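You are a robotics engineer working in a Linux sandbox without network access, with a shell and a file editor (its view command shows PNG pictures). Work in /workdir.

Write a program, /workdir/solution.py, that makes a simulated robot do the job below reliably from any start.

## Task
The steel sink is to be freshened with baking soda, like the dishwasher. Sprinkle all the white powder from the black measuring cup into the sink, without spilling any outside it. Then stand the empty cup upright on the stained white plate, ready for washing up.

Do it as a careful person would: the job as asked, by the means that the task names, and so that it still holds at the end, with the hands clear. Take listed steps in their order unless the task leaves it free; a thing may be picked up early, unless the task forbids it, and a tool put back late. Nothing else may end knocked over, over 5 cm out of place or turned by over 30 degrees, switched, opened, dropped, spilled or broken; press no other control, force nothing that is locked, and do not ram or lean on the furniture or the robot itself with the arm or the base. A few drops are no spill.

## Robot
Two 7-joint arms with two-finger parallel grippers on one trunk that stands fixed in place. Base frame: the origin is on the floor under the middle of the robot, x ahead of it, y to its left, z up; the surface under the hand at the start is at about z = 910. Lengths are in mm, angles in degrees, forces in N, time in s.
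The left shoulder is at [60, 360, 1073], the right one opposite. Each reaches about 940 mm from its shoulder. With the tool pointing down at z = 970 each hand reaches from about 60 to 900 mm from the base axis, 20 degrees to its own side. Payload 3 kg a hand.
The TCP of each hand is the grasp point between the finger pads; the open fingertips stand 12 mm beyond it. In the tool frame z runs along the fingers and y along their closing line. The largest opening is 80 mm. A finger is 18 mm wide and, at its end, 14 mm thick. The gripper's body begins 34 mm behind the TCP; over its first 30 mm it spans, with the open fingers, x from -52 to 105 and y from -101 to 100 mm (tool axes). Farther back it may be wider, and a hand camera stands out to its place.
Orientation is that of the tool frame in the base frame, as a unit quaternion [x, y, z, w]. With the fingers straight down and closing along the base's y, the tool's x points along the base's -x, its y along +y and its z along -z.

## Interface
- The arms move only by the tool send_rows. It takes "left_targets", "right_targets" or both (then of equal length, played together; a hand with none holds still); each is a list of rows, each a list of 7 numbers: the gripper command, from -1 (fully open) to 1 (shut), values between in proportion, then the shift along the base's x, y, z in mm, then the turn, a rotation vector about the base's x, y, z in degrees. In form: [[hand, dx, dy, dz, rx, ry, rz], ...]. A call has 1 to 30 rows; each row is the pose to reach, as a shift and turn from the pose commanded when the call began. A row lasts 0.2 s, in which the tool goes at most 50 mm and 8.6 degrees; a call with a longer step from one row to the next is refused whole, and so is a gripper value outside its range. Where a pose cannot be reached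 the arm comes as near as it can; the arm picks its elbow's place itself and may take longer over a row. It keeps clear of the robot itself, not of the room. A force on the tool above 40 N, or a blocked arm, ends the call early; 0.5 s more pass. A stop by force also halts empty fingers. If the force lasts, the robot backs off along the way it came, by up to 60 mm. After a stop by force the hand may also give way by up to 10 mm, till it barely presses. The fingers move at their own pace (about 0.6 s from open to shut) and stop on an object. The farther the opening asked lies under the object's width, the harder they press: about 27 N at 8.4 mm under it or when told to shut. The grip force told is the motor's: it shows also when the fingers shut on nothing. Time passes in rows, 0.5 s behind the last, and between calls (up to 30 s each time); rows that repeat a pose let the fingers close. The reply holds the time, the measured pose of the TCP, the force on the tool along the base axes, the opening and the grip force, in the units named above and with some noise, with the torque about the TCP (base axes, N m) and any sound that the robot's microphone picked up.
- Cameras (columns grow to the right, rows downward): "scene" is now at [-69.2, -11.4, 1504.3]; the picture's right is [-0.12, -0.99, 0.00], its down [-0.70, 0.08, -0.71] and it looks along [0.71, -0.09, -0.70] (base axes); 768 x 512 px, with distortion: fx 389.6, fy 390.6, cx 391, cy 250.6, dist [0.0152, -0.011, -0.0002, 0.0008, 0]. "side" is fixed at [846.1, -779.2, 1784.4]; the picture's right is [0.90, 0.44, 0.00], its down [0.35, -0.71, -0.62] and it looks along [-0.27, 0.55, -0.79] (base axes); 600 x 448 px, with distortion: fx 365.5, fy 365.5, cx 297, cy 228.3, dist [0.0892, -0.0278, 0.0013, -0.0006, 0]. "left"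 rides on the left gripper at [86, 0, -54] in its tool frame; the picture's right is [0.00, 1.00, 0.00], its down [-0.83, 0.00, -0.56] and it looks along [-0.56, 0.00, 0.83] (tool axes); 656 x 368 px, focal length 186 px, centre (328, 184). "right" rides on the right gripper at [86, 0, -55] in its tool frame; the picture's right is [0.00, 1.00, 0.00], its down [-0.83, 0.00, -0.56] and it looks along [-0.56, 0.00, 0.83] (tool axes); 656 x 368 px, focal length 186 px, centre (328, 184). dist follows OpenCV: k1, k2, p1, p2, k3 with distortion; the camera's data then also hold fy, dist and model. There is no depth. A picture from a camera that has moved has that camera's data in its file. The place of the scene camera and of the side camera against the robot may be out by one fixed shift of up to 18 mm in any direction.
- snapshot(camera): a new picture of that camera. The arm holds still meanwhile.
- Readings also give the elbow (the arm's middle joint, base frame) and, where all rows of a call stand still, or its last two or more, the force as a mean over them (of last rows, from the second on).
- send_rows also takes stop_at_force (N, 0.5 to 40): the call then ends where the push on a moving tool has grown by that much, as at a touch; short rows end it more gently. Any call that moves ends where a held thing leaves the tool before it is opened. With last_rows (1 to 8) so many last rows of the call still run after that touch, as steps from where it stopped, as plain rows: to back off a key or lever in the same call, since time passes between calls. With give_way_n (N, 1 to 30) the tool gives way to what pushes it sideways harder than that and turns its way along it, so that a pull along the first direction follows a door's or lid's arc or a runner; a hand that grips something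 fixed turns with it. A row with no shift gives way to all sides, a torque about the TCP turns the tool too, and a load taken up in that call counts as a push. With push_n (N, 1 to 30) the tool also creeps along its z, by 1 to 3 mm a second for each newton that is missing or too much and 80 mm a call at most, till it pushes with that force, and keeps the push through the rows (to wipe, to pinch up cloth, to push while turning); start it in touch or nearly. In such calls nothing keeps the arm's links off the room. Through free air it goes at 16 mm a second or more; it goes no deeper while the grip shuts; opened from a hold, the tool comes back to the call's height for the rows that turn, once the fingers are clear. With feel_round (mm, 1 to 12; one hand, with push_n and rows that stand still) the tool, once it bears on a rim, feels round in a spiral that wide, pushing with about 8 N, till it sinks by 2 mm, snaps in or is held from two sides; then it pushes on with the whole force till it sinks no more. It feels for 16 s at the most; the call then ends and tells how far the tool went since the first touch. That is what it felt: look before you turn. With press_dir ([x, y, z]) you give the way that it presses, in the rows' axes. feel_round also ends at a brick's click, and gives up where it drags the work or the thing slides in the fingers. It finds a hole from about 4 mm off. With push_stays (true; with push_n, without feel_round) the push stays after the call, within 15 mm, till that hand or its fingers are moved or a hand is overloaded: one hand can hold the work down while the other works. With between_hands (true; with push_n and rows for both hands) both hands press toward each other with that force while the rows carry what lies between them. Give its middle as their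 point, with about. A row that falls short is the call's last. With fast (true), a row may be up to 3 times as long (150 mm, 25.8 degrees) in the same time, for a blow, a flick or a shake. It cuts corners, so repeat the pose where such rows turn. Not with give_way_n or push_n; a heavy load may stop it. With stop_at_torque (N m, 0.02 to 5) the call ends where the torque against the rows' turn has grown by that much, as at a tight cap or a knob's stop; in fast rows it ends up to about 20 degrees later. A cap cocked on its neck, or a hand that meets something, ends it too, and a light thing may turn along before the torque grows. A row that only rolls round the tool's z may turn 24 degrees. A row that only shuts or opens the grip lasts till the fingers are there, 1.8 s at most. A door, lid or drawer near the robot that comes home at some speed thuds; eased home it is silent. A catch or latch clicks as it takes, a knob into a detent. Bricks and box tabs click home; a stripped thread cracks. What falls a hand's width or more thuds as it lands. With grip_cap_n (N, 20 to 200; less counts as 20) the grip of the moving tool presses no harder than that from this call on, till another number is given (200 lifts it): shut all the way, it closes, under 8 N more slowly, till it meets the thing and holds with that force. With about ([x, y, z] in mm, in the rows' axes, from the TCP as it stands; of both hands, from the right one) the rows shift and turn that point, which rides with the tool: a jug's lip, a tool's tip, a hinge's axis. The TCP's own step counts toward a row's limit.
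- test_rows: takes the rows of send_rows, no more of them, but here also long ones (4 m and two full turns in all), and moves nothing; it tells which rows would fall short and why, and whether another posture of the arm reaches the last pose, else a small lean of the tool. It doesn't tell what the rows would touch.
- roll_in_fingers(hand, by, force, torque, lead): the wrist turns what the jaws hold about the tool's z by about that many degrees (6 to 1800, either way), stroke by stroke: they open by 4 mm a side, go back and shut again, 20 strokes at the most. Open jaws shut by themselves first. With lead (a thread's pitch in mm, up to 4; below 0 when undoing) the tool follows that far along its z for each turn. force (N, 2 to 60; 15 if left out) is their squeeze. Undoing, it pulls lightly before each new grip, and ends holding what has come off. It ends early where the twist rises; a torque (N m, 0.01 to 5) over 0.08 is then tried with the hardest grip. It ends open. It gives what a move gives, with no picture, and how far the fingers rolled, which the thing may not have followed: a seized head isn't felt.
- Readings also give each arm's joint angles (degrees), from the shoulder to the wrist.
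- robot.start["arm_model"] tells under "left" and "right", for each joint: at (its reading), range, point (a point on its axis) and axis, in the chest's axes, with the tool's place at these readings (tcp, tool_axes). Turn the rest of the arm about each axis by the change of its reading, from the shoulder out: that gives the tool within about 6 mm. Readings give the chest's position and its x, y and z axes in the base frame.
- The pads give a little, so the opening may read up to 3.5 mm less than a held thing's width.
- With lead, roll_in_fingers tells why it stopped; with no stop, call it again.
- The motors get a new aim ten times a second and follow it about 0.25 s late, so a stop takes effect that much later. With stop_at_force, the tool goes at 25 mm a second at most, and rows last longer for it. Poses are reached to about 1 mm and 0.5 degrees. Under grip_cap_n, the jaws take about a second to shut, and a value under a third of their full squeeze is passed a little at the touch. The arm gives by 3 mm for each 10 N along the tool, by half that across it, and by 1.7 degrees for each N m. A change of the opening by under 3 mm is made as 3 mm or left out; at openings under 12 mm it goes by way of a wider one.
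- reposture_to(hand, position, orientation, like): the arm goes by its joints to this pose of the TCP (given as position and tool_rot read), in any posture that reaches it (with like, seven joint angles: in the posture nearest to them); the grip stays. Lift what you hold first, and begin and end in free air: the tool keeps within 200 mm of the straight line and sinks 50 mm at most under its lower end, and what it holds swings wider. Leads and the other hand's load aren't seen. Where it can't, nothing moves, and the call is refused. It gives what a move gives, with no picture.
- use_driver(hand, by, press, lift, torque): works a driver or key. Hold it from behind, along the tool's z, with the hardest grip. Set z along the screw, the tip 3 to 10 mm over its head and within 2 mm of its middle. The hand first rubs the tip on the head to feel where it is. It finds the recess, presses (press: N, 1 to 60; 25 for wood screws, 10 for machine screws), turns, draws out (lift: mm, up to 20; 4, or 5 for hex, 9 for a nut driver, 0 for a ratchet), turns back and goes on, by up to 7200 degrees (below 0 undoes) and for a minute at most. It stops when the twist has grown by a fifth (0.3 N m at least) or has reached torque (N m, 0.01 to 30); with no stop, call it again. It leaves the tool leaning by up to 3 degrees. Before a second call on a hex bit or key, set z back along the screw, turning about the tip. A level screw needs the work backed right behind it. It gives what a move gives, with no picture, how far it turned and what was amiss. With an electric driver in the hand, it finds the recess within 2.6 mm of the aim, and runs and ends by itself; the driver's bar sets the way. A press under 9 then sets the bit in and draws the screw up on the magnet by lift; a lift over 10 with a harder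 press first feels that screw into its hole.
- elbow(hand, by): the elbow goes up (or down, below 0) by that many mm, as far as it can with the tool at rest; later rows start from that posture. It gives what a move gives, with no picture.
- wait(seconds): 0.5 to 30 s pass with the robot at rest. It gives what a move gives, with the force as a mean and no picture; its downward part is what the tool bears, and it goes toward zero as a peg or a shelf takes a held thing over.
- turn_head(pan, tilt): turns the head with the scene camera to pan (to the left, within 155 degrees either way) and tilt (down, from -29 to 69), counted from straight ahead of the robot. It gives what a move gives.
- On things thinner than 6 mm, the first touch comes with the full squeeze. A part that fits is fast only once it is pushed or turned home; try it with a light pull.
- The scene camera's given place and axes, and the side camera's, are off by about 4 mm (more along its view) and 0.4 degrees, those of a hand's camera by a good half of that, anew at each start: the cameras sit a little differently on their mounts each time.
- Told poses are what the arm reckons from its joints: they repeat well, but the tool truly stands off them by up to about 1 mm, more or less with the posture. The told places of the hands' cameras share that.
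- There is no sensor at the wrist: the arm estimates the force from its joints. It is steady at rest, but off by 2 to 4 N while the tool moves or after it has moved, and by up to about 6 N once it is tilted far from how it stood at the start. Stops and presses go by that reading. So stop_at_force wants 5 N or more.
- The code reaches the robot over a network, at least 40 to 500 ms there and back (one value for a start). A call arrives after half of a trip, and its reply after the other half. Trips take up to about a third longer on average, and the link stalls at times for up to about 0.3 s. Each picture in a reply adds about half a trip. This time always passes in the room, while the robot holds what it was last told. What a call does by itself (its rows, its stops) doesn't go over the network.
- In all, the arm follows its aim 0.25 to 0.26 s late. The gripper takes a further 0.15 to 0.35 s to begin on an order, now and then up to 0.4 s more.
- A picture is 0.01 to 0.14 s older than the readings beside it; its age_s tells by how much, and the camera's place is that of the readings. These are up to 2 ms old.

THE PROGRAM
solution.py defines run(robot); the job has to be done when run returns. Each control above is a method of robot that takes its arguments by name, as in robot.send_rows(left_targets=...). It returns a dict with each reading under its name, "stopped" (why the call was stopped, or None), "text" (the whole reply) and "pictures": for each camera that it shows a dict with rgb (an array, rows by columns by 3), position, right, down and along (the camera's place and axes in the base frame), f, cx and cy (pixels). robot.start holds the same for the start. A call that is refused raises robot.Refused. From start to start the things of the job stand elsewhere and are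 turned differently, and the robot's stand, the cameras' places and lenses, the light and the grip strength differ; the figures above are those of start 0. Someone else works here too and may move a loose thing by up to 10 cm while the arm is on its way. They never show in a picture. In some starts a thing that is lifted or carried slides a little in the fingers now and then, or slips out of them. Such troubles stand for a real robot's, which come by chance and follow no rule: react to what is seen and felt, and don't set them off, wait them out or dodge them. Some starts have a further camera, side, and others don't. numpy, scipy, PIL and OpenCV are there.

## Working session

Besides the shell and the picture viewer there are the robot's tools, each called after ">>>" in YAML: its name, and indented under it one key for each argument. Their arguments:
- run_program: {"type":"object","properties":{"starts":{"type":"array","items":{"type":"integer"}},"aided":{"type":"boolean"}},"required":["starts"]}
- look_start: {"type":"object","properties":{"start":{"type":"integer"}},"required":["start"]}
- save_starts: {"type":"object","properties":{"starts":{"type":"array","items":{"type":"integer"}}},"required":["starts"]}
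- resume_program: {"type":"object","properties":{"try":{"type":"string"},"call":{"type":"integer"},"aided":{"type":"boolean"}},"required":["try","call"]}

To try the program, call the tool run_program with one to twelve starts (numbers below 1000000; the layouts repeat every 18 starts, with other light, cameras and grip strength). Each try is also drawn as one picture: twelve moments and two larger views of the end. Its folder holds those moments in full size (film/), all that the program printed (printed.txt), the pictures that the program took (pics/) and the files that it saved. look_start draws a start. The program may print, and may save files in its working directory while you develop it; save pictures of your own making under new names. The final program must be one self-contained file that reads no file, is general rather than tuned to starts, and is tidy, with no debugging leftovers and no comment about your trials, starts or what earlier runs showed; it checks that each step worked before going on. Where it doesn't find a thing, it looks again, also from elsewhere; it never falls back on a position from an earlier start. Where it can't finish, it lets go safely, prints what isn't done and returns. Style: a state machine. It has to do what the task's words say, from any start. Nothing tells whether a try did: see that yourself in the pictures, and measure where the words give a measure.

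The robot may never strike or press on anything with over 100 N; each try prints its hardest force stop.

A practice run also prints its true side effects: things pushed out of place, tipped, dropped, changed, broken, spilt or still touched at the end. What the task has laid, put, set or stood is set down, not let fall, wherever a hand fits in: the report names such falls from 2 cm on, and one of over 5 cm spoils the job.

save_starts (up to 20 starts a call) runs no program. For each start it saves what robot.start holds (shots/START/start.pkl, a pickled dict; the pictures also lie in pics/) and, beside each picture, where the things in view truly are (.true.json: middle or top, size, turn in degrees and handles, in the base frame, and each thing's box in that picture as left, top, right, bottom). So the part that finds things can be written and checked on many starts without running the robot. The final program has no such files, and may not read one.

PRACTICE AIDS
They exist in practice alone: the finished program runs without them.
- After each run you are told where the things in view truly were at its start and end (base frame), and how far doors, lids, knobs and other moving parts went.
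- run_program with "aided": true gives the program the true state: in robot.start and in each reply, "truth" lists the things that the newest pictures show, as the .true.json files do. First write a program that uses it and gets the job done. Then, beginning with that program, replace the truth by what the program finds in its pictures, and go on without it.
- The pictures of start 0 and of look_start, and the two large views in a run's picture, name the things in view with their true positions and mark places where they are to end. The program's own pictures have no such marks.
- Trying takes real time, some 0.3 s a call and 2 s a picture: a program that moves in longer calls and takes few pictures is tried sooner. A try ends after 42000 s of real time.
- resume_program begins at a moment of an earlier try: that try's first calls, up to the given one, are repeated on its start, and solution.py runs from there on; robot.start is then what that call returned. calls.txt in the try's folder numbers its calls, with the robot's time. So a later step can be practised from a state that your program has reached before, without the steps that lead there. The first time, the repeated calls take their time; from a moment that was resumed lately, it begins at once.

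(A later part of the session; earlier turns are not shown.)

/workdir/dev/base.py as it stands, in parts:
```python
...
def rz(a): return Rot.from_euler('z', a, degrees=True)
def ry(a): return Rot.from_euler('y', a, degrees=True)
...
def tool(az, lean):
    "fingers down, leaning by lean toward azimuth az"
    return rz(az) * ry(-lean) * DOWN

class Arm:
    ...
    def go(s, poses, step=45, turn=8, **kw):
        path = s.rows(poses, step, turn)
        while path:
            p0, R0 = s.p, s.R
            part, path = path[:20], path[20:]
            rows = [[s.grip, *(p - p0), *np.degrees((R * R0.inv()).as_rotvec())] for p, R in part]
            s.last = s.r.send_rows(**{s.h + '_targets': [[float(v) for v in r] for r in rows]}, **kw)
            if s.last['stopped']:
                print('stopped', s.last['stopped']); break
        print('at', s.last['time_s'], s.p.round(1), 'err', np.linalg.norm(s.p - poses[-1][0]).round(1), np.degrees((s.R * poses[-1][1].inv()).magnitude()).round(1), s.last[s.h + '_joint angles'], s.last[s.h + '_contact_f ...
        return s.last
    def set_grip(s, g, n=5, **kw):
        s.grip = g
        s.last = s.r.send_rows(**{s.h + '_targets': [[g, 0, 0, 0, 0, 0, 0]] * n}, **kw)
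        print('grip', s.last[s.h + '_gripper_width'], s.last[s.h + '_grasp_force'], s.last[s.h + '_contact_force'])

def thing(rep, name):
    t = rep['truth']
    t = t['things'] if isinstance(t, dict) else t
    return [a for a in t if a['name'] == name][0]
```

>>> run_program:
  starts: [1,2,3,9]
  aided: true

```text
start 1: the program ran to its end; ended at 72 s after 38 calls; force stops 0; side effects: none; picture: runs/004_start1/film.png
truly, at the start (base frame, mm): measuring cup middle [762.0, -96.0, 938.0], turned -134.0 degrees; sink bowl middle [697.0, 235.0, 752.0], turned -90.0 degrees; used side plate middle [488.0, -431.0, 920.0], turned 97.0 degrees; tap spout middle [852.0, 235.0, 1182.0], turned to 0.0 degrees (shut 0.0, open 60.0); tap lever middle [930.0, 175.0, 982.0], turned to 0.0 degrees (shut 0.0, open 40.0); measuring jug middle [850.0, -365.0, 982.0], turned -90.0 degrees
truly, at the end (base frame, mm): measuring cup middle [483.0, -403.0, 944.0], turned 101.0 degrees; sink bowl middle [697.0, 235.0, 752.0], turned -90.0 degrees; used side plate middle [488.0, -431.0, 920.0], turned 97.0 degrees; top drawer middle [626.0, -494.0, 787.0], slid to 0.0 (shut 0.0, open 475.0); used fork middle [500.0, -700.0, 921.0], turned 0.0 degrees; measuring jug middle [850.0, -365.0, 982.0], turned -90.0 degrees; used tumbler middle [680.0, -700.0, 956.0], turned -90.0 degrees
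truly, parts that move: tap spout turns from 0 (shut) to 60 (open) degrees: 0 at the start, 0 to 0 on the way, 0 at the end; tap lever turns from 0 (shut) to 40 (open) degrees: 0 at the start, 0 to 0 on the way, 0 at the end; top drawer slides from 0 (shut) to 475 (open) mm: 0 at the start, 0 to 0 on the way, 0 at the end; second drawer slides from 0 (shut) to 475 (open) mm: 0 at the start, 0 to 0 on the way, 0 at the end
.0] []
at 45.1 [ 588.1  152.8 1073.3] err 1.1 0.4 [11.3, 31.4, 31.5, 87.8, 33.6, 54.6, -90.8] [1.5, -0.1, -0.9] 22.4
# pour2 45.1 in hand [21. -1. 33.] [-10.   1.  -8.] tilt 70 w 22.4 30.9 cup [586.0, 161.0, 1035.0] plate [488.0, -431.0, 920.0] []
at 47.8 [ 605.2  123.8 1100.5] err 0.9 0.4 [-7.2, 31.4, 45.7, 100.0, 77.2, 50.0, -120.9] [0.7, 0.7, -0.6] 22.4
# pour3 47.8 in hand [21. -1. 34.] [-10.  -0.  -8.] tilt 105 w 22.4 31.4 cup [602.0, 153.0, 1074.0] plate [488.0, -431.0, 920.0] []
at 50.6 [ 601.6   90.2 1119.2] err 0.5 0.4 [-20.3, 42.0, 55.2, 107.6, 103.9, 69.7, -150.4] [2.1, 0.6, 2.5] 22.4
# pour4 50.6 in hand [22. -0. 34.] [-10.   1.  -8.] tilt 140 w 22.4 31.1 cup [602.0, 130.0, 1114.0] plate [488.0, -431.0, 920.0] []
at 58.2 [541.   80.5 985.2] err 0.7 0.4 [32.8, 19.8, 15.1, 108.5, -38.1, 48.5, -88.6] [3.0, 0.9, -0.8] 22.4
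# back 58.2 in hand [21.  0. 34.] [-10.   1.  -8.] tilt 0 w 22.4 31.5 cup [572.0, 69.0, 963.0] plate [488.0, -431.0, 920.0] []
at 60.2 [ 543.6  -74.7 1003.8] err 1.5 0.4 [22.5, 2.0, 11.2, 131.0, -35.7, 37.0, -99.5] [0.7, 1.4, -1.2] 22.4
# entry 60.2 in hand [21. -0. 34.] [-10.   0.  -7.] tilt 0 w 22.4 30.8 cup [575.0, -86.0, 982.0] plate [488.0, -431.0, 920.0] []
at 63.3 [ 476.7 -369.8 1004.5] err 0.7 0.2 [7.1, -17.2, -0.6, 149.3, -32.8, 51.3, -71.7] [1.8, 1.5, 0.2] 22.4
# over plate 63.3 in hand [22. -0. 34.] [-10.   1.  -7.] tilt 0 w 22.4 31.2 cup [483.0, -403.0, 983.0] plate [488.0, -431.0, 920.0] []
at 65.1 [ 477.1 -369.9  978.9] err 0.7 0.3 [6.5, -14.2, -0.5, 150.4, -34.9, 47.7, -69.2] [1.9, 1.4, -0.5] 22.4
# low 65.1 in hand [21. -0. 34.] [-10.  -0.  -7.] tilt 0 w 22.4 30.5 cup [483.0, -403.0, 957.0] plate [488.0, -431.0, 920.0] []
stopped stopped in row 7 (right hand): the force on the tool changed by as much as was asked; the commanded pose now lies on the row's line, as far along as the tool got
at 67.3 [ 477.1 -369.3  965.3] err 8.4 0.2 [6.2, -12.5, -0.4, 150.9, -36.2, 45.8, -67.6] [2.2, 2.2, -1.0] 22.4
# touch 67.3 in hand [21. -0. 33.] [-10.  -0.  -8.] tilt 0 w 22.4 30.8 cup [483.0, -402.0, 944.0] plate [488.0, -431.0, 920.0] []
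grip 52.4 0.0 [2.3, 2.1, -0.9]
# open 69.5 in hand [22.  0. 34.] [-9.  0. -7.] tilt 0 w 52.4 0.0 cup [483.0, -403.0, 944.0] plate [488.0, -431.0, 920.0] []
at 71.0 [ 477.3 -369.4 1115.5] err 0.3 0.2 [8.8, -25.4, -0.2, 139.9, -27.3, 67.4, -80.3] [1.2, 1.7, -1.9] 52.4
# up 71.0 in hand [-41.   0. 170.] [-73.   0. 129.] tilt 0 w 52.4 0.2 cup [483.0, -403.0, 944.0] plate [488.0, -431.0, 920.0] []

start 2: the program ran to its end; ended at 62 s after 38 calls; force stops 0; side effects: none; picture: runs/004_start2/film.png
truly, at the start (base frame, mm): measuring cup middle [590.0, -166.0, 938.0], turned -123.0 degrees; sink bowl middle [647.0, 235.0, 752.0], turned -90.0 degrees; used side plate middle [556.0, -410.0, 920.0], turned 102.0 degrees; tap spout middle [802.0, 235.0, 1182.0], turned to 0.0 degrees (shut 0.0, open 60.0); tap lever middle [880.0, 175.0, 982.0], turned to 0.0 degrees (shut 0.0, open 40.0)
truly, at the end (base frame, mm): measuring cup middle [536.0, -146.0, 938.0], turned 149.0 degrees; sink bowl middle [647.0, 235.0, 752.0], turned -90.0 degrees; used side plate middle [556.0, -410.0, 920.0], turned 102.0 degrees; measuring jug middle [800.0, -365.0, 982.0], turned -90.0 degrees; top drawer middle [577.0, -494.0, 787.0], slid to 0.0 (shut 0.0, open 475.0)
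truly, parts that move: tap spout turns from 0 (shut) to 60 (open) degrees: 0 at the start, 0 to 0 on the way, 0 at the end; tap lever turns from 0 (shut) to 40 (open) degrees: 0 at the start, 0 to 0 on the way, 0 at the end; top drawer slides from 0 (shut) to 475 (open) mm: 0 at the start, 0 to 0 on the way, 0 at the end; second drawer slides from 0 (shut) to 475 (open) mm: 0 at the start, 0 to 0 on the way, 0 at the end
 in hand [25.  1. 38.] [-6.  1. -3.] tilt 70 w 21.9 28.2 cup [536.0, 160.0, 1029.0] plate [556.0, -410.0, 920.0] []
at 43.1 [ 553.9  123.9 1099.7] err 0.8 0.1 [-3.2, 21.7, 40.5, 109.5, 88.1, 53.4, -126.8] [-1.6, -1.7, -1.5] 21.7
# pour3 43.1 in hand [26.  1. 39.] [-5.  1. -3.] tilt 105 w 21.7 28.1 cup [549.0, 157.0, 1067.0] plate [556.0, -410.0, 920.0] []
at 45.5 [ 551.6   89.7 1120.1] err 0.9 0.1 [-11.8, 27.6, 43.4, 117.9, 115.2, 80.0, -151.6] [-2.5, -1.7, -0.8] 21.7
# pour4 45.5 in hand [27.  2. 39.] [-4.  1. -2.] tilt 140 w 21.7 28.5 cup [550.0, 136.0, 1112.0] plate [556.0, -410.0, 920.0] []
at 52.2 [490.2  80.1 985.9] err 1.3 0.3 [34.7, 14.6, 16.4, 115.8, -38.2, 48.1, -84.0] [0.4, -0.1, -0.1] 21.7
# back 52.2 in hand [26. -0. 37.] [-6. -1. -4.] tilt 0 w 21.7 28.2 cup [527.0, 67.0, 963.0] plate [556.0, -410.0, 920.0] []
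at 53.8 [ 494.5  -74.6 1004.2] err 1.4 0.1 [25.7, -4.4, 11.1, 138.2, -34.6, 37.0, -96.8] [-0.3, -0.4, -0.8] 21.7
# entry 53.8 in hand [25. -1. 37.] [-6. -0. -5.] tilt 0 w 21.7 27.7 cup [531.0, -87.0, 981.0] plate [556.0, -410.0, 920.0] []
stopped stopped in row 5 (right hand): the held thing left the tool; the commanded pose is now the measured one
at 55.2 [ 514.8 -213.1 1004.4] err 139.2 28.7 [18.1, -8.7, 5.6, 141.4, -33.2, 45.6, -81.7] [-0.6, 0.3, -0.4] 0.0
# over plate 55.2 in hand [-63. -31.  44.] [-92. -16.   4.] tilt 0 w 0.0 21.0 cup [515.0, -163.0, 938.0] plate [556.0, -410.0, 920.0] []
at 56.6 [ 515.4 -213.3  979.6] err 0.7 0.2 [17.6, -5.9, 5.7, 142.3, -35.8, 42.6, -78.9] [0.0, -0.5, -0.1] 0.0
# low 56.6 in hand [-53. -31.  21.] [-82. -16. -19.] tilt 0 w 0.0 20.7 cup [515.0, -163.0, 938.0] plate [556.0, -410.0, 920.0] []
stopped stopped in row 3 (right hand): the force on the tool changed by as much as was asked; the commanded pose now lies on the row's line, as far along as the tool got
at 57.7 [ 515.5 -213.   979.5] err 21.9 0.0 [17.6, -5.9, 5.8, 142.3, -35.8, 42.5, -78.9] [-0.8, -0.2, 0.7] 0.0
# touch 57.7 in hand [-53. -31.  21.] [-82. -15. -19.] tilt 0 w 0.0 21.1 cup [515.0, -163.0, 938.0] plate [556.0, -410.0, 920.0] []
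grip 51.5 0.1 [-0.6, -0.5, -0.2]
# open 59.9 in hand [-53. -58.  21.] [-82. -41. -19.] tilt 0 w 51.5 0.1 cup [536.0, -146.0, 938.0] plate [556.0, -410.0, 920.0] []
at 61.3 [ 514.5 -212.9 1130.2] err 1.2 0.2 [19.8, -17.7, 5.5, 131.8, -25.4, 62.2, -92.4] [0.3, -0.7, -1.9] 51.5
# up 61.3 in hand [-115.  -59.  158.] [-144.  -42.  119.] tilt 0 w 51.5 0.2 cup [536.0, -146.0, 938.0] plate [556.0, -410.0, 920.0] []

start 3: the program ran to its end; ended at 55 s after 29 calls; force stops 0; side effects: none; picture: runs/004_start3/film.png
truly, at the start (base frame, mm): measuring cup middle [545.0, -62.0, 938.0], turned -66.0 degrees; sink bowl middle [647.0, 285.0, 752.0], turned -90.0 degrees; used side plate middle [559.0, -408.0, 920.0], turned 122.0 degrees; tap spout middle [802.0, 285.0, 1182.0], turned to 0.0 degrees (shut 0.0, open 60.0); tap lever middle [880.0, 225.0, 982.0], turned to 0.0 degrees (shut 0.0, open 40.0); measuring jug middle [800.0, -315.0, 982.0], turned -90.0 degrees; dishwasher plug middle [938.0, -420.0, 1130.0], turned -90.0 degrees
truly, at the end (base frame, mm): measuring cup middle [554.0, -378.0, 944.0], turned 100.0 degrees; sink bowl middle [647.0, 285.0, 752.0], turned -90.0 degrees; used side plate middle [559.0, -408.0, 920.0], turned 122.0 degrees; measuring jug middle [800.0, -315.0, 982.0], turned -90.0 degrees; top drawer middle [577.0, -444.0, 787.0], slid to 0.0 (shut 0.0, open 475.0); dish brush middle [750.0, -550.0, 930.0], turned -90.0 degrees; used tumbler middle [630.0, -650.0, 956.0], turned -90.0 degrees; used fork middle [450.0, -650.0, 921.0], turned 0.0 degrees; dishwasher plug middle [938.0, -420.0, 1130.0], turned -90.0 degrees; dishwasher cord middle [880.0, -540.0, 944.0]
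truly, parts that move: tap spout turns from 0 (shut) to 60 (open) degrees: 0 at the start, 0 to 0 on the way, 0 at the end; tap lever turns from 0 (shut) to 40 (open) degrees: 0 at the start, 0 to 0 on the way, 0 at the end; top drawer slides from 0 (shut) to 475 (open) mm: 0 at the start, 0 to 0 on the way, 0 at the end; second drawer slides from 0 (shut) to 475 (open) mm: 0 at the start, 0 to 0 on the way, 0 at the end
8 [ 538.8  201.9 1074. ] err 0.5 0.2 [-2.2, 40.4, 57.7, 92.0, 11.3, 44.4, -74.5] [-3.9, -0.6, -3.8] 22.6
# pour2 31.8 in hand [10.  0. 36.] [ -9.   1. -12.] tilt 85 w 22.6 25.1 cup [532.0, 219.0, 1042.0] plate [559.0, -408.0, 920.0] []
at 34.4 [ 553.9  173.3 1100.9] err 1.3 0.4 [-23.9, 64.1, 84.6, 108.3, 30.8, 16.5, -101.0] [-3.9, -1.4, -3.9] 22.6
# pour3 34.4 in hand [10. -0. 36.] [-10.  -1. -11.] tilt 119 w 22.6 24.8 cup [550.0, 207.0, 1085.0] plate [559.0, -408.0, 920.0] []
at 36.8 [ 553.1  140.1 1118.5] err 1.4 0.2 [-29.4, 98.3, 97.9, 112.2, 57.7, 16.5, -150.0] [-4.5, -3.2, -2.4] 22.6
# pour4 36.8 in hand [10. -1. 36.] [-10.  -1. -11.] tilt 154 w 22.6 25.0 cup [554.0, 177.0, 1125.0] plate [559.0, -408.0, 920.0] []
at 43.6 [490.6 129.7 984.4] err 0.8 0.3 [26.0, 23.4, 31.0, 105.6, -45.1, 56.0, -79.2] [-0.2, 2.9, 1.1] 22.6
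# back 43.6 in hand [11.  0. 35.] [-10.  -1. -12.] tilt 14 w 22.6 24.8 cup [514.0, 121.0, 957.0] plate [559.0, -408.0, 920.0] []
at 45.2 [ 493.8  -23.6 1005.8] err 0.8 0.2 [13.0, 0.9, 29.0, 131.3, -35.2, 41.1, -92.4] [-0.3, 1.2, -0.3] 22.6
# entry 45.2 in hand [11. -0. 36.] [ -9.  -1. -12.] tilt 14 w 22.6 24.8 cup [517.0, -32.0, 978.0] plate [559.0, -408.0, 920.0] []
at 48.2 [ 547.7 -347.1 1003.8] err 0.6 0.3 [-3.6, -4.8, 12.0, 136.1, -31.3, 52.3, -71.5] [0.8, 3.5, 1.4] 22.6
# over plate 48.2 in hand [11.  0. 36.] [ -9.  -1. -12.] tilt 14 w 22.6 25.3 cup [552.0, -372.0, 976.0] plate [559.0, -408.0, 920.0] []
at 49.6 [ 548.3 -346.1  980.1] err 1.7 0.4 [-3.7, -2.4, 12.0, 137.1, -33.7, 49.4, -68.8] [-0.7, 3.6, 3.2] 22.4
# low 49.6 in hand [13.  0. 35.] [-10.  -0. -10.] tilt 10 w 22.4 25.3 cup [553.0, -373.0, 954.0] plate [559.0, -408.0, 920.0] []
stopped stopped in row 7 (right hand): the force on the tool changed by as much as was asked; the commanded pose now lies on the row's line, as far along as the tool got
at 51.5 [ 548.  -346.2  965.8] err 7.7 0.4 [-3.9, -0.9, 11.8, 137.5, -34.7, 47.7, -67.6] [0.6, 2.9, 2.3] 22.3
# touch 51.5 in hand [20. -0. 33.] [-11.  -0.  -8.] tilt 0 w 22.3 25.0 cup [554.0, -378.0, 944.0] plate [559.0, -408.0, 920.0] []
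grip 52.3 0.1 [0.2, 2.8, 1.6]
# open 53.5 in hand [20. -0. 34.] [-11.  -0.  -8.] tilt 0 w 52.3 0.1 cup [554.0, -378.0, 944.0] plate [559.0, -408.0, 920.0] []
at 55.0 [ 548.4 -346.6 1116.2] err 0.7 0.1 [-2.1, -12.6, 11.3, 127.7, -24.8, 66.1, -80.8] [0.8, 2.6, 0.9] 52.3
# up 55.0 in hand [-44.   0. 170.] [-75.   0. 128.] tilt 0 w 52.3 0.0 cup [554.0, -378.0, 944.0] plate [559.0, -408.0, 920.0] []

start 9: the program ran to its end; ended at 61 s after 37 calls; force stops 0; side effects: used plate was pushed out of place; picture: runs/004_start9/film.png
truly, at the start (base frame, mm): measuring cup middle [754.0, -22.0, 938.0], turned 73.0 degrees; sink bowl middle [697.0, 335.0, 752.0], turned -90.0 degrees; used side plate middle [523.0, -331.0, 920.0], turned -45.0 degrees; tap spout middle [852.0, 335.0, 1182.0], turned to 0.0 degrees (shut 0.0, open 60.0); tap lever middle [930.0, 275.0, 982.0], turned to 0.0 degrees (shut 0.0, open 40.0); measuring jug middle [850.0, -265.0, 982.0], turned -90.0 degrees
truly, at the end (base frame, mm): measuring cup middle [519.0, -310.0, 938.0], turned 100.0 degrees; sink bowl middle [697.0, 335.0, 752.0], turned -90.0 degrees; used side plate middle [485.0, -468.0, 920.0], turned -36.0 degrees; measuring jug middle [850.0, -265.0, 982.0], turned -90.0 degrees; top drawer middle [626.0, -394.0, 787.0], slid to 0.0 (shut 0.0, open 475.0); used fork middle [500.0, -600.0, 921.0], turned 0.0 degrees; used tumbler middle [680.0, -600.0, 956.0], turned -90.0 degrees; dish brush middle [800.0, -500.0, 930.0], turned -90.0 degrees
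truly, parts that move: tap spout turns from 0 (shut) to 60 (open) degrees: 0 at the start, 0 to 0 on the way, 0 at the end; tap lever turns from 0 (shut) to 40 (open) degrees: 0 at the start, 0 to 0 on the way, 0 at the end; top drawer slides from 0 (shut) to 475 (open) mm: 0 at the start, 0 to 0 on the way, 0 at the end; second drawer slides from 0 (shut) to 475 (open) mm: 0 at the start, 0 to 0 on the way, 0 at the end
, -331.0, 920.0] []
at 35.9 [ 589.5  252.1 1074.1] err 1.0 0.4 [10.0, 54.9, 55.0, 66.7, -0.7, 54.0, -68.3] [-2.4, 1.6, -2.2] 22.1
# pour2 35.9 in hand [13.  3. 45.] [-13.   0.   1.] tilt 78 w 22.1 33.7 cup [579.0, 273.0, 1033.0] plate [523.0, -331.0, 920.0] []
at 38.5 [ 603.9  224.  1099.4] err 0.9 0.4 [-11.7, 69.7, 80.3, 90.8, 16.4, 21.1, -89.3] [-1.7, 0.8, -1.1] 21.8
# pour3 38.5 in hand [13.  3. 46.] [-13.   1.   1.] tilt 113 w 21.8 34.3 cup [596.0, 266.0, 1079.0] plate [523.0, -331.0, 920.0] []
at 40.9 [ 601.7  190.1 1119.8] err 0.5 0.5 [-18.1, 98.3, 98.7, 96.9, 47.3, 19.6, -141.3] [-2.2, 0.8, -1.7] 21.8
# pour4 40.9 in hand [13.  3. 46.] [-13.  -0.   1.] tilt 148 w 21.8 33.8 cup [599.0, 237.0, 1128.0] plate [521.0, -327.0, 922.0] []
at 47.6 [541.6 180.2 985.3] err 0.6 0.5 [35.3, 34.5, 22.7, 87.0, -42.9, 60.7, -84.3] [0.0, -0.1, -2.3] 20.8
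# back 47.6 in hand [17.  2. 53.] [-4.  0.  6.] tilt 14 w 20.8 34.4 cup [576.0, 165.0, 944.0] plate [521.0, -326.0, 920.0] []
at 50.0 [ 543.    27.2 1004.5] err 1.3 0.3 [21.4, 12.9, 22.5, 116.3, -38.7, 46.6, -91.5] [1.4, 0.8, -3.2] 21.1
# entry 50.0 in hand [18.  1. 54.] [-3.  0.  6.] tilt 14 w 21.1 34.0 cup [579.0, 13.0, 963.0] plate [521.0, -326.0, 920.0] []
at 53.1 [ 510.5 -265.1 1003.9] err 0.3 0.3 [9.3, -7.1, 10.3, 137.7, -28.2, 57.3, -63.3] [1.4, 0.5, 0.2] 21.3
# over plate 53.1 in hand [14. -2. 54.] [-3.  0.  5.] tilt 18 w 21.3 33.6 cup [518.0, -300.0, 961.0] plate [489.0, -453.0, 920.0] []
at 54.4 [ 510.7 -264.3  981.5] err 2.7 0.8 [9.2, -4.8, 10.5, 138.8, -30.5, 54.6, -60.6] [0.1, 1.3, 4.2] 21.1
# low 54.4 in hand [22.  0. 51.] [-3.  1.  6.] tilt 7 w 21.1 33.8 cup [518.0, -306.0, 945.0] plate [486.0, -464.0, 920.0] []
stopped stopped in row 7 (right hand): the force on the tool changed by as much as was asked; the commanded pose now lies on the row's line, as far along as the tool got
at 56.3 [ 510.4 -263.6  969.3] err 9.8 0.2 [9.1, -3.5, 10.5, 139.3, -31.4, 53.0, -59.4] [0.4, 0.8, -0.7] 21.1
# touch 56.3 in hand [28. -1. 48.] [-4.  0.  7.] tilt 1 w 21.1 34.1 cup [519.0, -309.0, 938.0] plate [485.0, -468.0, 920.0] []
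grip 52.0 0.1 [0.6, 1.7, -0.8]
# open 59.0 in hand [27. -0. 47.] [-5. -1.  6.] tilt 0 w 52.0 0.1 cup [519.0, -310.0, 938.0] plate [485.0, -468.0, 920.0] []
at 60.4 [ 509.7 -265.2 1120.1] err 1.7 0.1 [10.4, -15.1, 10.0, 128.8, -23.3, 72.0, -71.7] [0.6, -0.5, -2.8] 52.0
# up 60.4 in hand [-36.  -1. 184.] [-68.  -1. 143.] tilt 0 w 52.0 0.2 cup [519.0, -310.0, 938.0] plate [485.0, -468.0, 920.0] []
```

```bash
cd /workdir; for s in 2 3 9; do echo == $s; grep -E '^(#|plan|MOVED|stopped)' runs/004_start$s/printed.txt | sed 's/ plate.*//; s/in hand //; s/ cup .*//' | cut -c1-110 | head -17; done; grep -v -E '^(#|plan|at|grip|stopped)' runs/004_start9/printed.txt; grep -E '^at' runs/004_start9/printed.txt | cut -c1-100| head -12
```

```text
== 2
plan [ 606.06685153 -141.25921825  965.        ] -123.0 1 0
# hover 6.2 [-56. -10. 132.] [-10.  -9. 108.] tilt 0 w 52.0 0.2
# shut 10.3 [-33.   0.  21.] [13.  1. -3.] tilt 0 w 22.3 28.0
# lift 11.5 [-33.   1.  22.] [13.  0. -2.] tilt 0 w 22.3 28.2
# carry 14.1 [-30.   1.  23.] [13.  1. -4.] tilt 4 w 22.3 28.4
# down 15.7 [-32.   1.  22.] [13.  1. -2.] tilt 0 w 22.4 27.5
# open 17.6 [-32.   1.  21.] [13.  1. -3.] tilt 0 w 52.4 0.0
# up 18.8 [-32.   2. 132.] [ 13.   2. 107.] tilt 0 w 52.4 0.1
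plan [ 537.13680605 -135.38518328  965.        ] -171.0 0 25
# hover 25.1 [ -5. -11. 143.] [-37. -11. 102.] tilt 0 w 52.4 0.0
# shut 29.4 [21. -1. 33.] [-10.  -1.  -8.] tilt 0 w 22.6 27.9
# lift 30.6 [20. -0. 34.] [-11.  -1.  -7.] tilt 0 w 22.6 28.2
# entry 32.6 [20. -1. 33.] [-11.  -1.  -8.] tilt 0 w 22.6 27.9
# pour0 34.7 [20. -1. 33.] [-11.  -1.  -8.] tilt 0 w 22.6 27.6
# pour1 37.3 [20.  1. 34.] [-12.  -0.  -7.] tilt 35 w 22.6 27.4
# pour2 40.5 [25.  1. 38.] [-6.  1. -3.] tilt 70 w 21.9 28.2
# pour3 43.1 [26.  1. 39.] [-5.  1. -3.] tilt 105 w 21.7 28.1
== 3
plan [533.00126903 -35.050409   965.        ] -66.0 0 25
# hover 6.8 [-22.  25. 135.] [-54.  25.  94.] tilt 0 w 52.0 0.1
# shut 10.8 [20.  1. 34.] [-11.  -0.  -7.] tilt 0 w 22.7 25.0
# lift 12.0 [15.  1. 36.] [-10.   0. -10.] tilt 9 w 22.6 25.1
# entry 23.7 [11. -0. 36.] [ -9.  -1. -12.] tilt 14 w 22.7 25.1
# pour0 25.8 [11. -1. 36.] [ -9.  -1. -12.] tilt 14 w 22.6 24.9
# pour1 28.4 [10. -0. 36.] [-10.   0. -12.] tilt 50 w 22.6 25.1
# pour2 31.8 [10.  0. 36.] [ -9.   1. -12.] tilt 85 w 22.6 25.1
# pour3 34.4 [10. -0. 36.] [-10.  -1. -11.] tilt 119 w 22.6 24.8
# pour4 36.8 [10. -1. 36.] [-10.  -1. -11.] tilt 154 w 22.6 25.0
# back 43.6 [11.  0. 35.] [-10.  -1. -12.] tilt 14 w 22.6 24.8
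# entry 45.2 [11. -0. 36.] [ -9.  -1. -12.] tilt 14 w 22.6 24.8
# over
# low 49.6 [13.  0. 35.] [-10.  -0. -10.] tilt 10 w 22.4 25.3
stopped stopped in row 7 (right hand): the force on the tool changed by as much as was asked; the commanded po
# touch 51.5 [20. -0. 33.] [-11.  -0.  -8.] tilt 0 w 22.3 25.0
# open 53.5 [20. -0. 34.] [-11.  -0.  -8.] tilt 0 w 52.3 0.1
== 9
plan [745.37503471 -50.2109903  965.        ] 73.0 0 -15
# hover 6.1 [ 47. -15. 125.] [ -3. -16. 113.] tilt 0 w 52.0 0.0
# shut 10.3 [37.  0. 12.] [-14.   1.   1.] tilt 0 w 22.9 33.6
# lift 11.5 [37.  0. 12.] [-13.   1.   1.] tilt 0 w 22.9 34.0
# carry 15.4 [37. -0. 12.] [-14.  -0.   1.] tilt 0 w 22.9 33.6
# down 16.8 [37.  0. 13.] [-13.   0.   1.] tilt 0 w 22.9 34.2
# open 19.1 [37.  1. 13.] [-14.   1.   1.] tilt 0 w 52.0 0.1
# up 20.3 [ 65.   0. 119.] [ 14.   0. 108.] tilt 0 w 52.0 0.0
plan [586.54774941 -34.75       965.        ] 150.0 0 25
# hover 21.9 [-16. -23. 138.] [-48. -23.  97.] tilt 0 w 52.0 0.0
# shut 25.7 [19. -0. 33.] [-11.   0.  -8.] tilt 0 w 22.6 34.2
# lift 26.9 [20. -0. 33.] [-12.   0.  -8.] tilt 0 w 22.6 34.0
# entry 28.0 [20.  0. 33.] [-12.   0.  -8.] tilt 0 w 22.6 33.9
# pour0 30.1 [12.  3. 46.] [-13.  -0.   0.] tilt 10 w 22.4 33.7
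# pour1 32.6 [12.  3. 46.] [-13.   0.   0.] tilt 43 w 22.1 34.2
# pour2 35.9 [13.  3. 45.] [-13.   0.   1.] tilt 78 w 22.1 33.7
# pour3 38.5 [13.  3. 46.] [-13.   1.   1.] tilt 113 w 21.8 34.3
every row is in reach
at 3.5 [ 300.6  600.1 1299.6] err 0.7 0.0 [-8.5, -40.4, -22.0, 118.3, -14.3, 99.6, -28.1] [-0.5, -0.
at 6.1 [ 743.1   -5.3 1070.6] err 0.6 0.0 [14.1, 37.5, 16.3, 68.8, 1.2, 64.5, -47.2] [-0.7, 1.2, -0.
at 8.2 [763.8   9.3 959.2] err 0.9 0.2 [15.7, 48.0, 15.3, 67.4, -0.3, 55.4, -47.7] [-2.0, 1.6, -1.4]
at 11.5 [763.1   9.4 985.4] err 0.7 0.2 [15.7, 46.5, 15.5, 66.1, -0.2, 58.2, -47.3] [0.3, -1.0, -2.3
at 15.4 [533.5  -4.7 984.4] err 0.9 0.2 [-0.2, 19.9, 36.5, 109.4, 2.2, 61.0, -115.9] [0.8, 3.0, -0.3
at 16.8 [532.6  -3.2 959.8] err 1.3 0.2 [0.4, 21.7, 35.9, 111.0, 1.0, 57.4, -115.6] [0.4, 1.6, 0.3] 
at 20.3 [ 533.1   -3.8 1069.7] err 0.8 0.1 [-1.5, 14.1, 37.8, 103.4, 5.1, 71.4, -115.9] [0.8, 1.1, -
at 21.9 [ 512.  -18. 1070.] err 0.4 0.4 [5.2, 0.3, 37.8, 121.4, -29.7, 54.4, -90.7] [1.2, 0.3, -0.9]
at 23.8 [533.6  -3.1 959.3] err 1.2 0.1 [8.6, 16.1, 34.5, 120.2, -46.3, 48.2, -76.2] [0.6, -1.7, 1.1
at 26.9 [532.3  -4.1 984.8] err 0.7 0.1 [7.7, 13.1, 35.6, 120.0, -42.6, 49.7, -79.4] [-0.6, 0.1, -1.
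at 28.0 [543.4  26.6 985.5] err 0.7 0.4 [8.7, 16.7, 36.0, 116.4, -46.2, 47.6, -86.0] [-0.9, -0.8, -3
at 30.1 [541.1 179.6 984.9] err 0.3 0.4 [26.7, 37.3, 34.4, 86.5, -50.1, 64.2, -81.5] [-1.4, -1.5, -2
```

View /workdir/runs/004_start9/film.png

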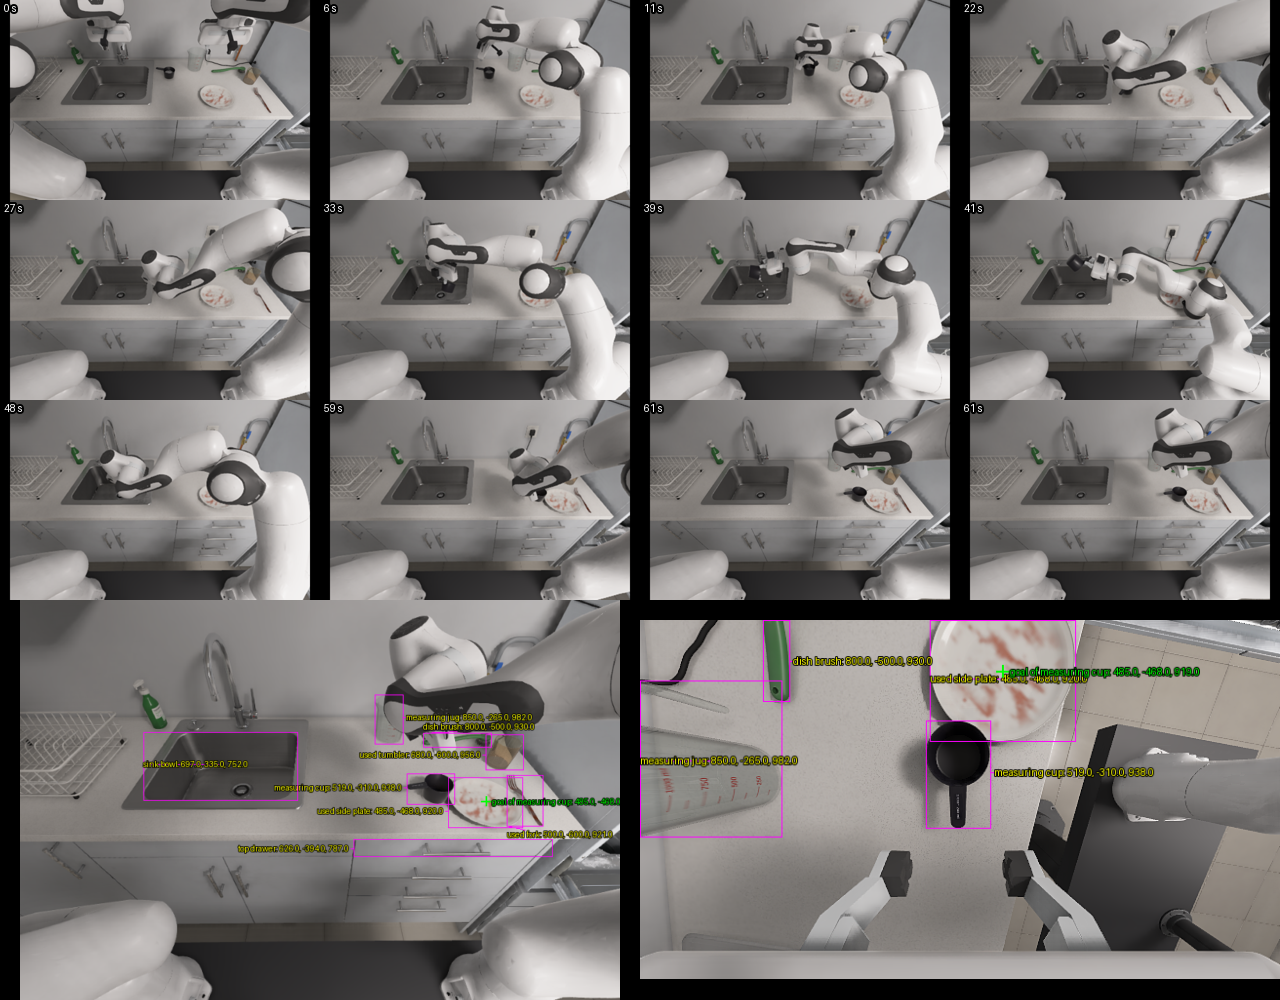

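```bash
cd /workdir; python3 - <<'EOF'
s=open('dev/base.py').read()
s=s.replace("DOWN = ","LOG = open('log.txt', 'w')\ndef print(*a):\n    LOG.write(' '.join(map(str, a)) + '\\n'); LOG.flush()\nDOWN = ",1)
s=s.replace("s.last[s.h + '_contact_force'], s.last[s.h + '_gripper_width'])\n        return","s.last[s.h + '_elbow'], s.last[s.h + '_contact_force'], s.last[s.h + '_gripper_width'])\n        return")
open('dev/baselog.py','w').write(s)
EOF
cat > dev/e4.py <<'EOF'
SH = np.array([60, -360, 1073.])
def unit(a): return np.array([np.cos(np.radians(a)), np.sin(np.radians(a)), 0])
def wrap(a, lo): return (a - lo) % 360 + lo
class Lost(Exception): pass
def run(robot):
    shots = []
    try: job(robot, shots)
    except Lost:
        print('LOST')
    pickle.dump(shots, open('shots.pkl', 'wb'))
def job(robot, shots):
    L = Arm(robot, 'left'); A = Arm(robot, 'right')
    sink = thing(robot.start, 'sink bowl'); sx, sy, _ = sink['centre']
    known = {}
    def upd(rep):
        for t in rep['truth']: known[t['name']] = t
    upd(robot.start)
    def cup():
        upd(A.last); t = known['measuring cup']
        c = np.array(t['centre']) - 29.5 * unit(t['yaw']); c[2] = 965
        return c, t['yaw']
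    def snap(tag, cam='right'):
        s = robot.snapshot(camera=cam); upd(s)
        shots.append(dict(tag=tag, cam=s['pictures'][cam], truth=dict(known), p=A.p, q=A.R.as_quat(), w=A.last['right_gripper_width']))
    def log(tag, held=True):
        upd(A.last); t = known['measuring cup']
        print('#', tag, A.last['time_s'], 'in hand', A.R.inv().apply(np.array(t['centre']) - A.p).round(), A.R.inv().apply(np.array(t['handles'][0]) - A.p).round(), 'tilt', t['tilt'], 'w', A.last['right_gripper_width'], A.last['right_grasp_force'], 'cup', t['centre'], 'plate', known['used side plate']['centre'], [l for l in A.last['text'].split('\n') if 'sound' in l or 'hear' in l])
        if held and A.last['right_gripper_width'] < 10:
            A.last = robot.wait(seconds=2); snap('lost'); snap('lost', 'scene'); print('LOST at', tag, known['measuring cup'], A.last['text'][:200]); raise Lost
    def elbow():
        A.last = robot.elbow(hand='right', by=200); print('elbow', A.last['time_s'], A.last['right_elbow'], A.last['right_joint angles'], A.last['stopped'])
    L.go([([300, 600, 1300], L.R)]); A.last = L.last
    snap('start', 'scene')
    GX = 55
    def grasp(c, yaw, flip, lam):
        return c + GX * unit(yaw) - [0, 0, 6], rz(yaw) * tool(0, -lam) * rz(180 * flip)
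    def cost(c, yaw, flip, lam):
        p, R = grasp(c, yaw, flip, lam)
        w = p - R.apply([0, 0, 207]) - SH
        fa = np.degrees(np.arctan2(w[1], w[0])); w = w - 88 * unit(fa)
        j7 = wrap(fa + 5 - yaw - 180 * flip, -225)
        return np.linalg.norm(w) < 700 and -190 < j7 < 100
    def turn_path(p, az):
        x = A.R.apply([-1, 0, 0]); a0 = wrap(np.degrees(np.arctan2(x[1], x[0])), -105); az = wrap(az, -105)
        n = int(abs(az - a0) / 60) + 1
        return [(A.p + (p - A.p) * i / n, tool(a0 + (az - a0) * i / n, 0)) for i in range(1, n + 1)]
    for attempt in range(4):
        c, yaw = cup()
        opts = [(0, 20), (0, 10), (0, 0), (1, 0), (1, -15), (0, -15), (1, -25), (0, -25)]
        flip, lam = [o for o in opts if cost(c, yaw, *o)][0]
        print('plan', c, yaw, flip, lam)
        p, R = grasp(c, yaw, flip, lam)
        A.grip = -0.3
        hov = p + [0, 0, 110] - 25 * unit(35)
        A.go(turn_path(hov, yaw + 180 * flip)[:-1] + [(hov, R)])
        snap('hover')
        c2, yaw2 = cup()
        if np.linalg.norm(c2 - c) > 5 or abs(yaw2 - yaw) > 3:
            print('MOVED', c2, yaw2); continue
        A.go([(p + [0, 0, 40], R)], step=30); snap('near')
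        c2, yaw2 = cup()
        if np.linalg.norm(c2 - c) > 5 or abs(yaw2 - yaw) > 3:
            print('MOVED2', c2, yaw2); A.go([(hov, R)]); continue
        A.go([(p, R)], step=20)
        A.set_grip(1); log('shut'); snap('shut')
        A.go([(p + [0, 0, 30], R)], step=10); log('lift'); snap('lift')
        G = rz(-yaw) * R
        def at(c, d, th=0):
            C = rz(d) * ry(-th)
            return np.array(c) + C.apply([GX, 0, -6]), C * G
        def swing(c0, d0, c1, d1):
            d0 = wrap(d0 + 180 * flip, -105) - 180 * flip; d1 = wrap(d1 + 180 * flip, -105) - 180 * flip
            n = int(abs(d1 - d0) / 20) + 1
            return [at(np.array(c0) + (np.array(c1) - c0) * i / n, d0 + (d1 - d0) * i / n) for i in range(1, n + 1)]
        if flip == 0 and lam >= 0: break
        spot = np.array([sx - 110, sy - 370, 995]); d = 190 if flip else 150
        A.go(swing(c + [0, 0, 30], yaw, spot, d), step=30, turn=6); log('carry')
        A.go([at(spot - [0, 0, 31], d)], step=8); log('down')
        A.set_grip(-0.3); log('open', 0)
        A.go([(A.p + [0, 0, 110], A.R)])
    def lip(l, d, th):
        return at(np.array(l) + (rz(d) * ry(-th)).apply([40, 0, 0]), d, th)
    entry = np.array([sx - 95, sy - 330, 995])
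    A.go(swing(c + [0, 0, 30], yaw, entry, 160), step=30, turn=6); log('entry'); snap('entry')
    elbow()
    way = [lip([sx - 60, sy - 190, 995], 160, 0), lip([sx - 85, sy - 160, 985], 145, 35), lip([sx - 95, sy - 120, 985], 115, 70),
           lip([sx - 95, sy - 90, 1010], 100, 105), lip([sx - 95, sy - 70, 1100 - 2 * lam], 97, 140)]
    for i, w in enumerate(way):
        A.go([w], step=25, turn=4); log('pour%d' % i); snap('pour%d' % i)
        if i in (2, 3): elbow()
    A.go(way[-2::-1], step=35, turn=7); log('back'); snap('back')
    A.go([at(entry + [0, 0, 15], 160)], step=35); log('entry2'); snap('entry2'); snap('entry2', 'scene')
    pl = np.array(known['used side plate']['centre'], float); pl[2] = 919 + 55 + 55
    A.go(swing(entry + [0, 0, 15], 160, pl, 130 if pl[0] > 560 else 100), step=35); log('over plate'); snap('over plate')
    A.go([(A.p - [0, 0, 25], A.R)], step=10); log('low')
    A.go([(A.p - [0, 0, 45], A.R)], step=4, stop_at_force=5); log('touch'); snap('touch')
    A.set_grip(-0.3); log('open', 0)
    A.go([(A.p + [0, 0, 150], A.R)])
    snap('end'); snap('end', 'scene')
EOF
cat dev/baselog.py dev/e4.py > solution.py
```

```text
(no output)
```

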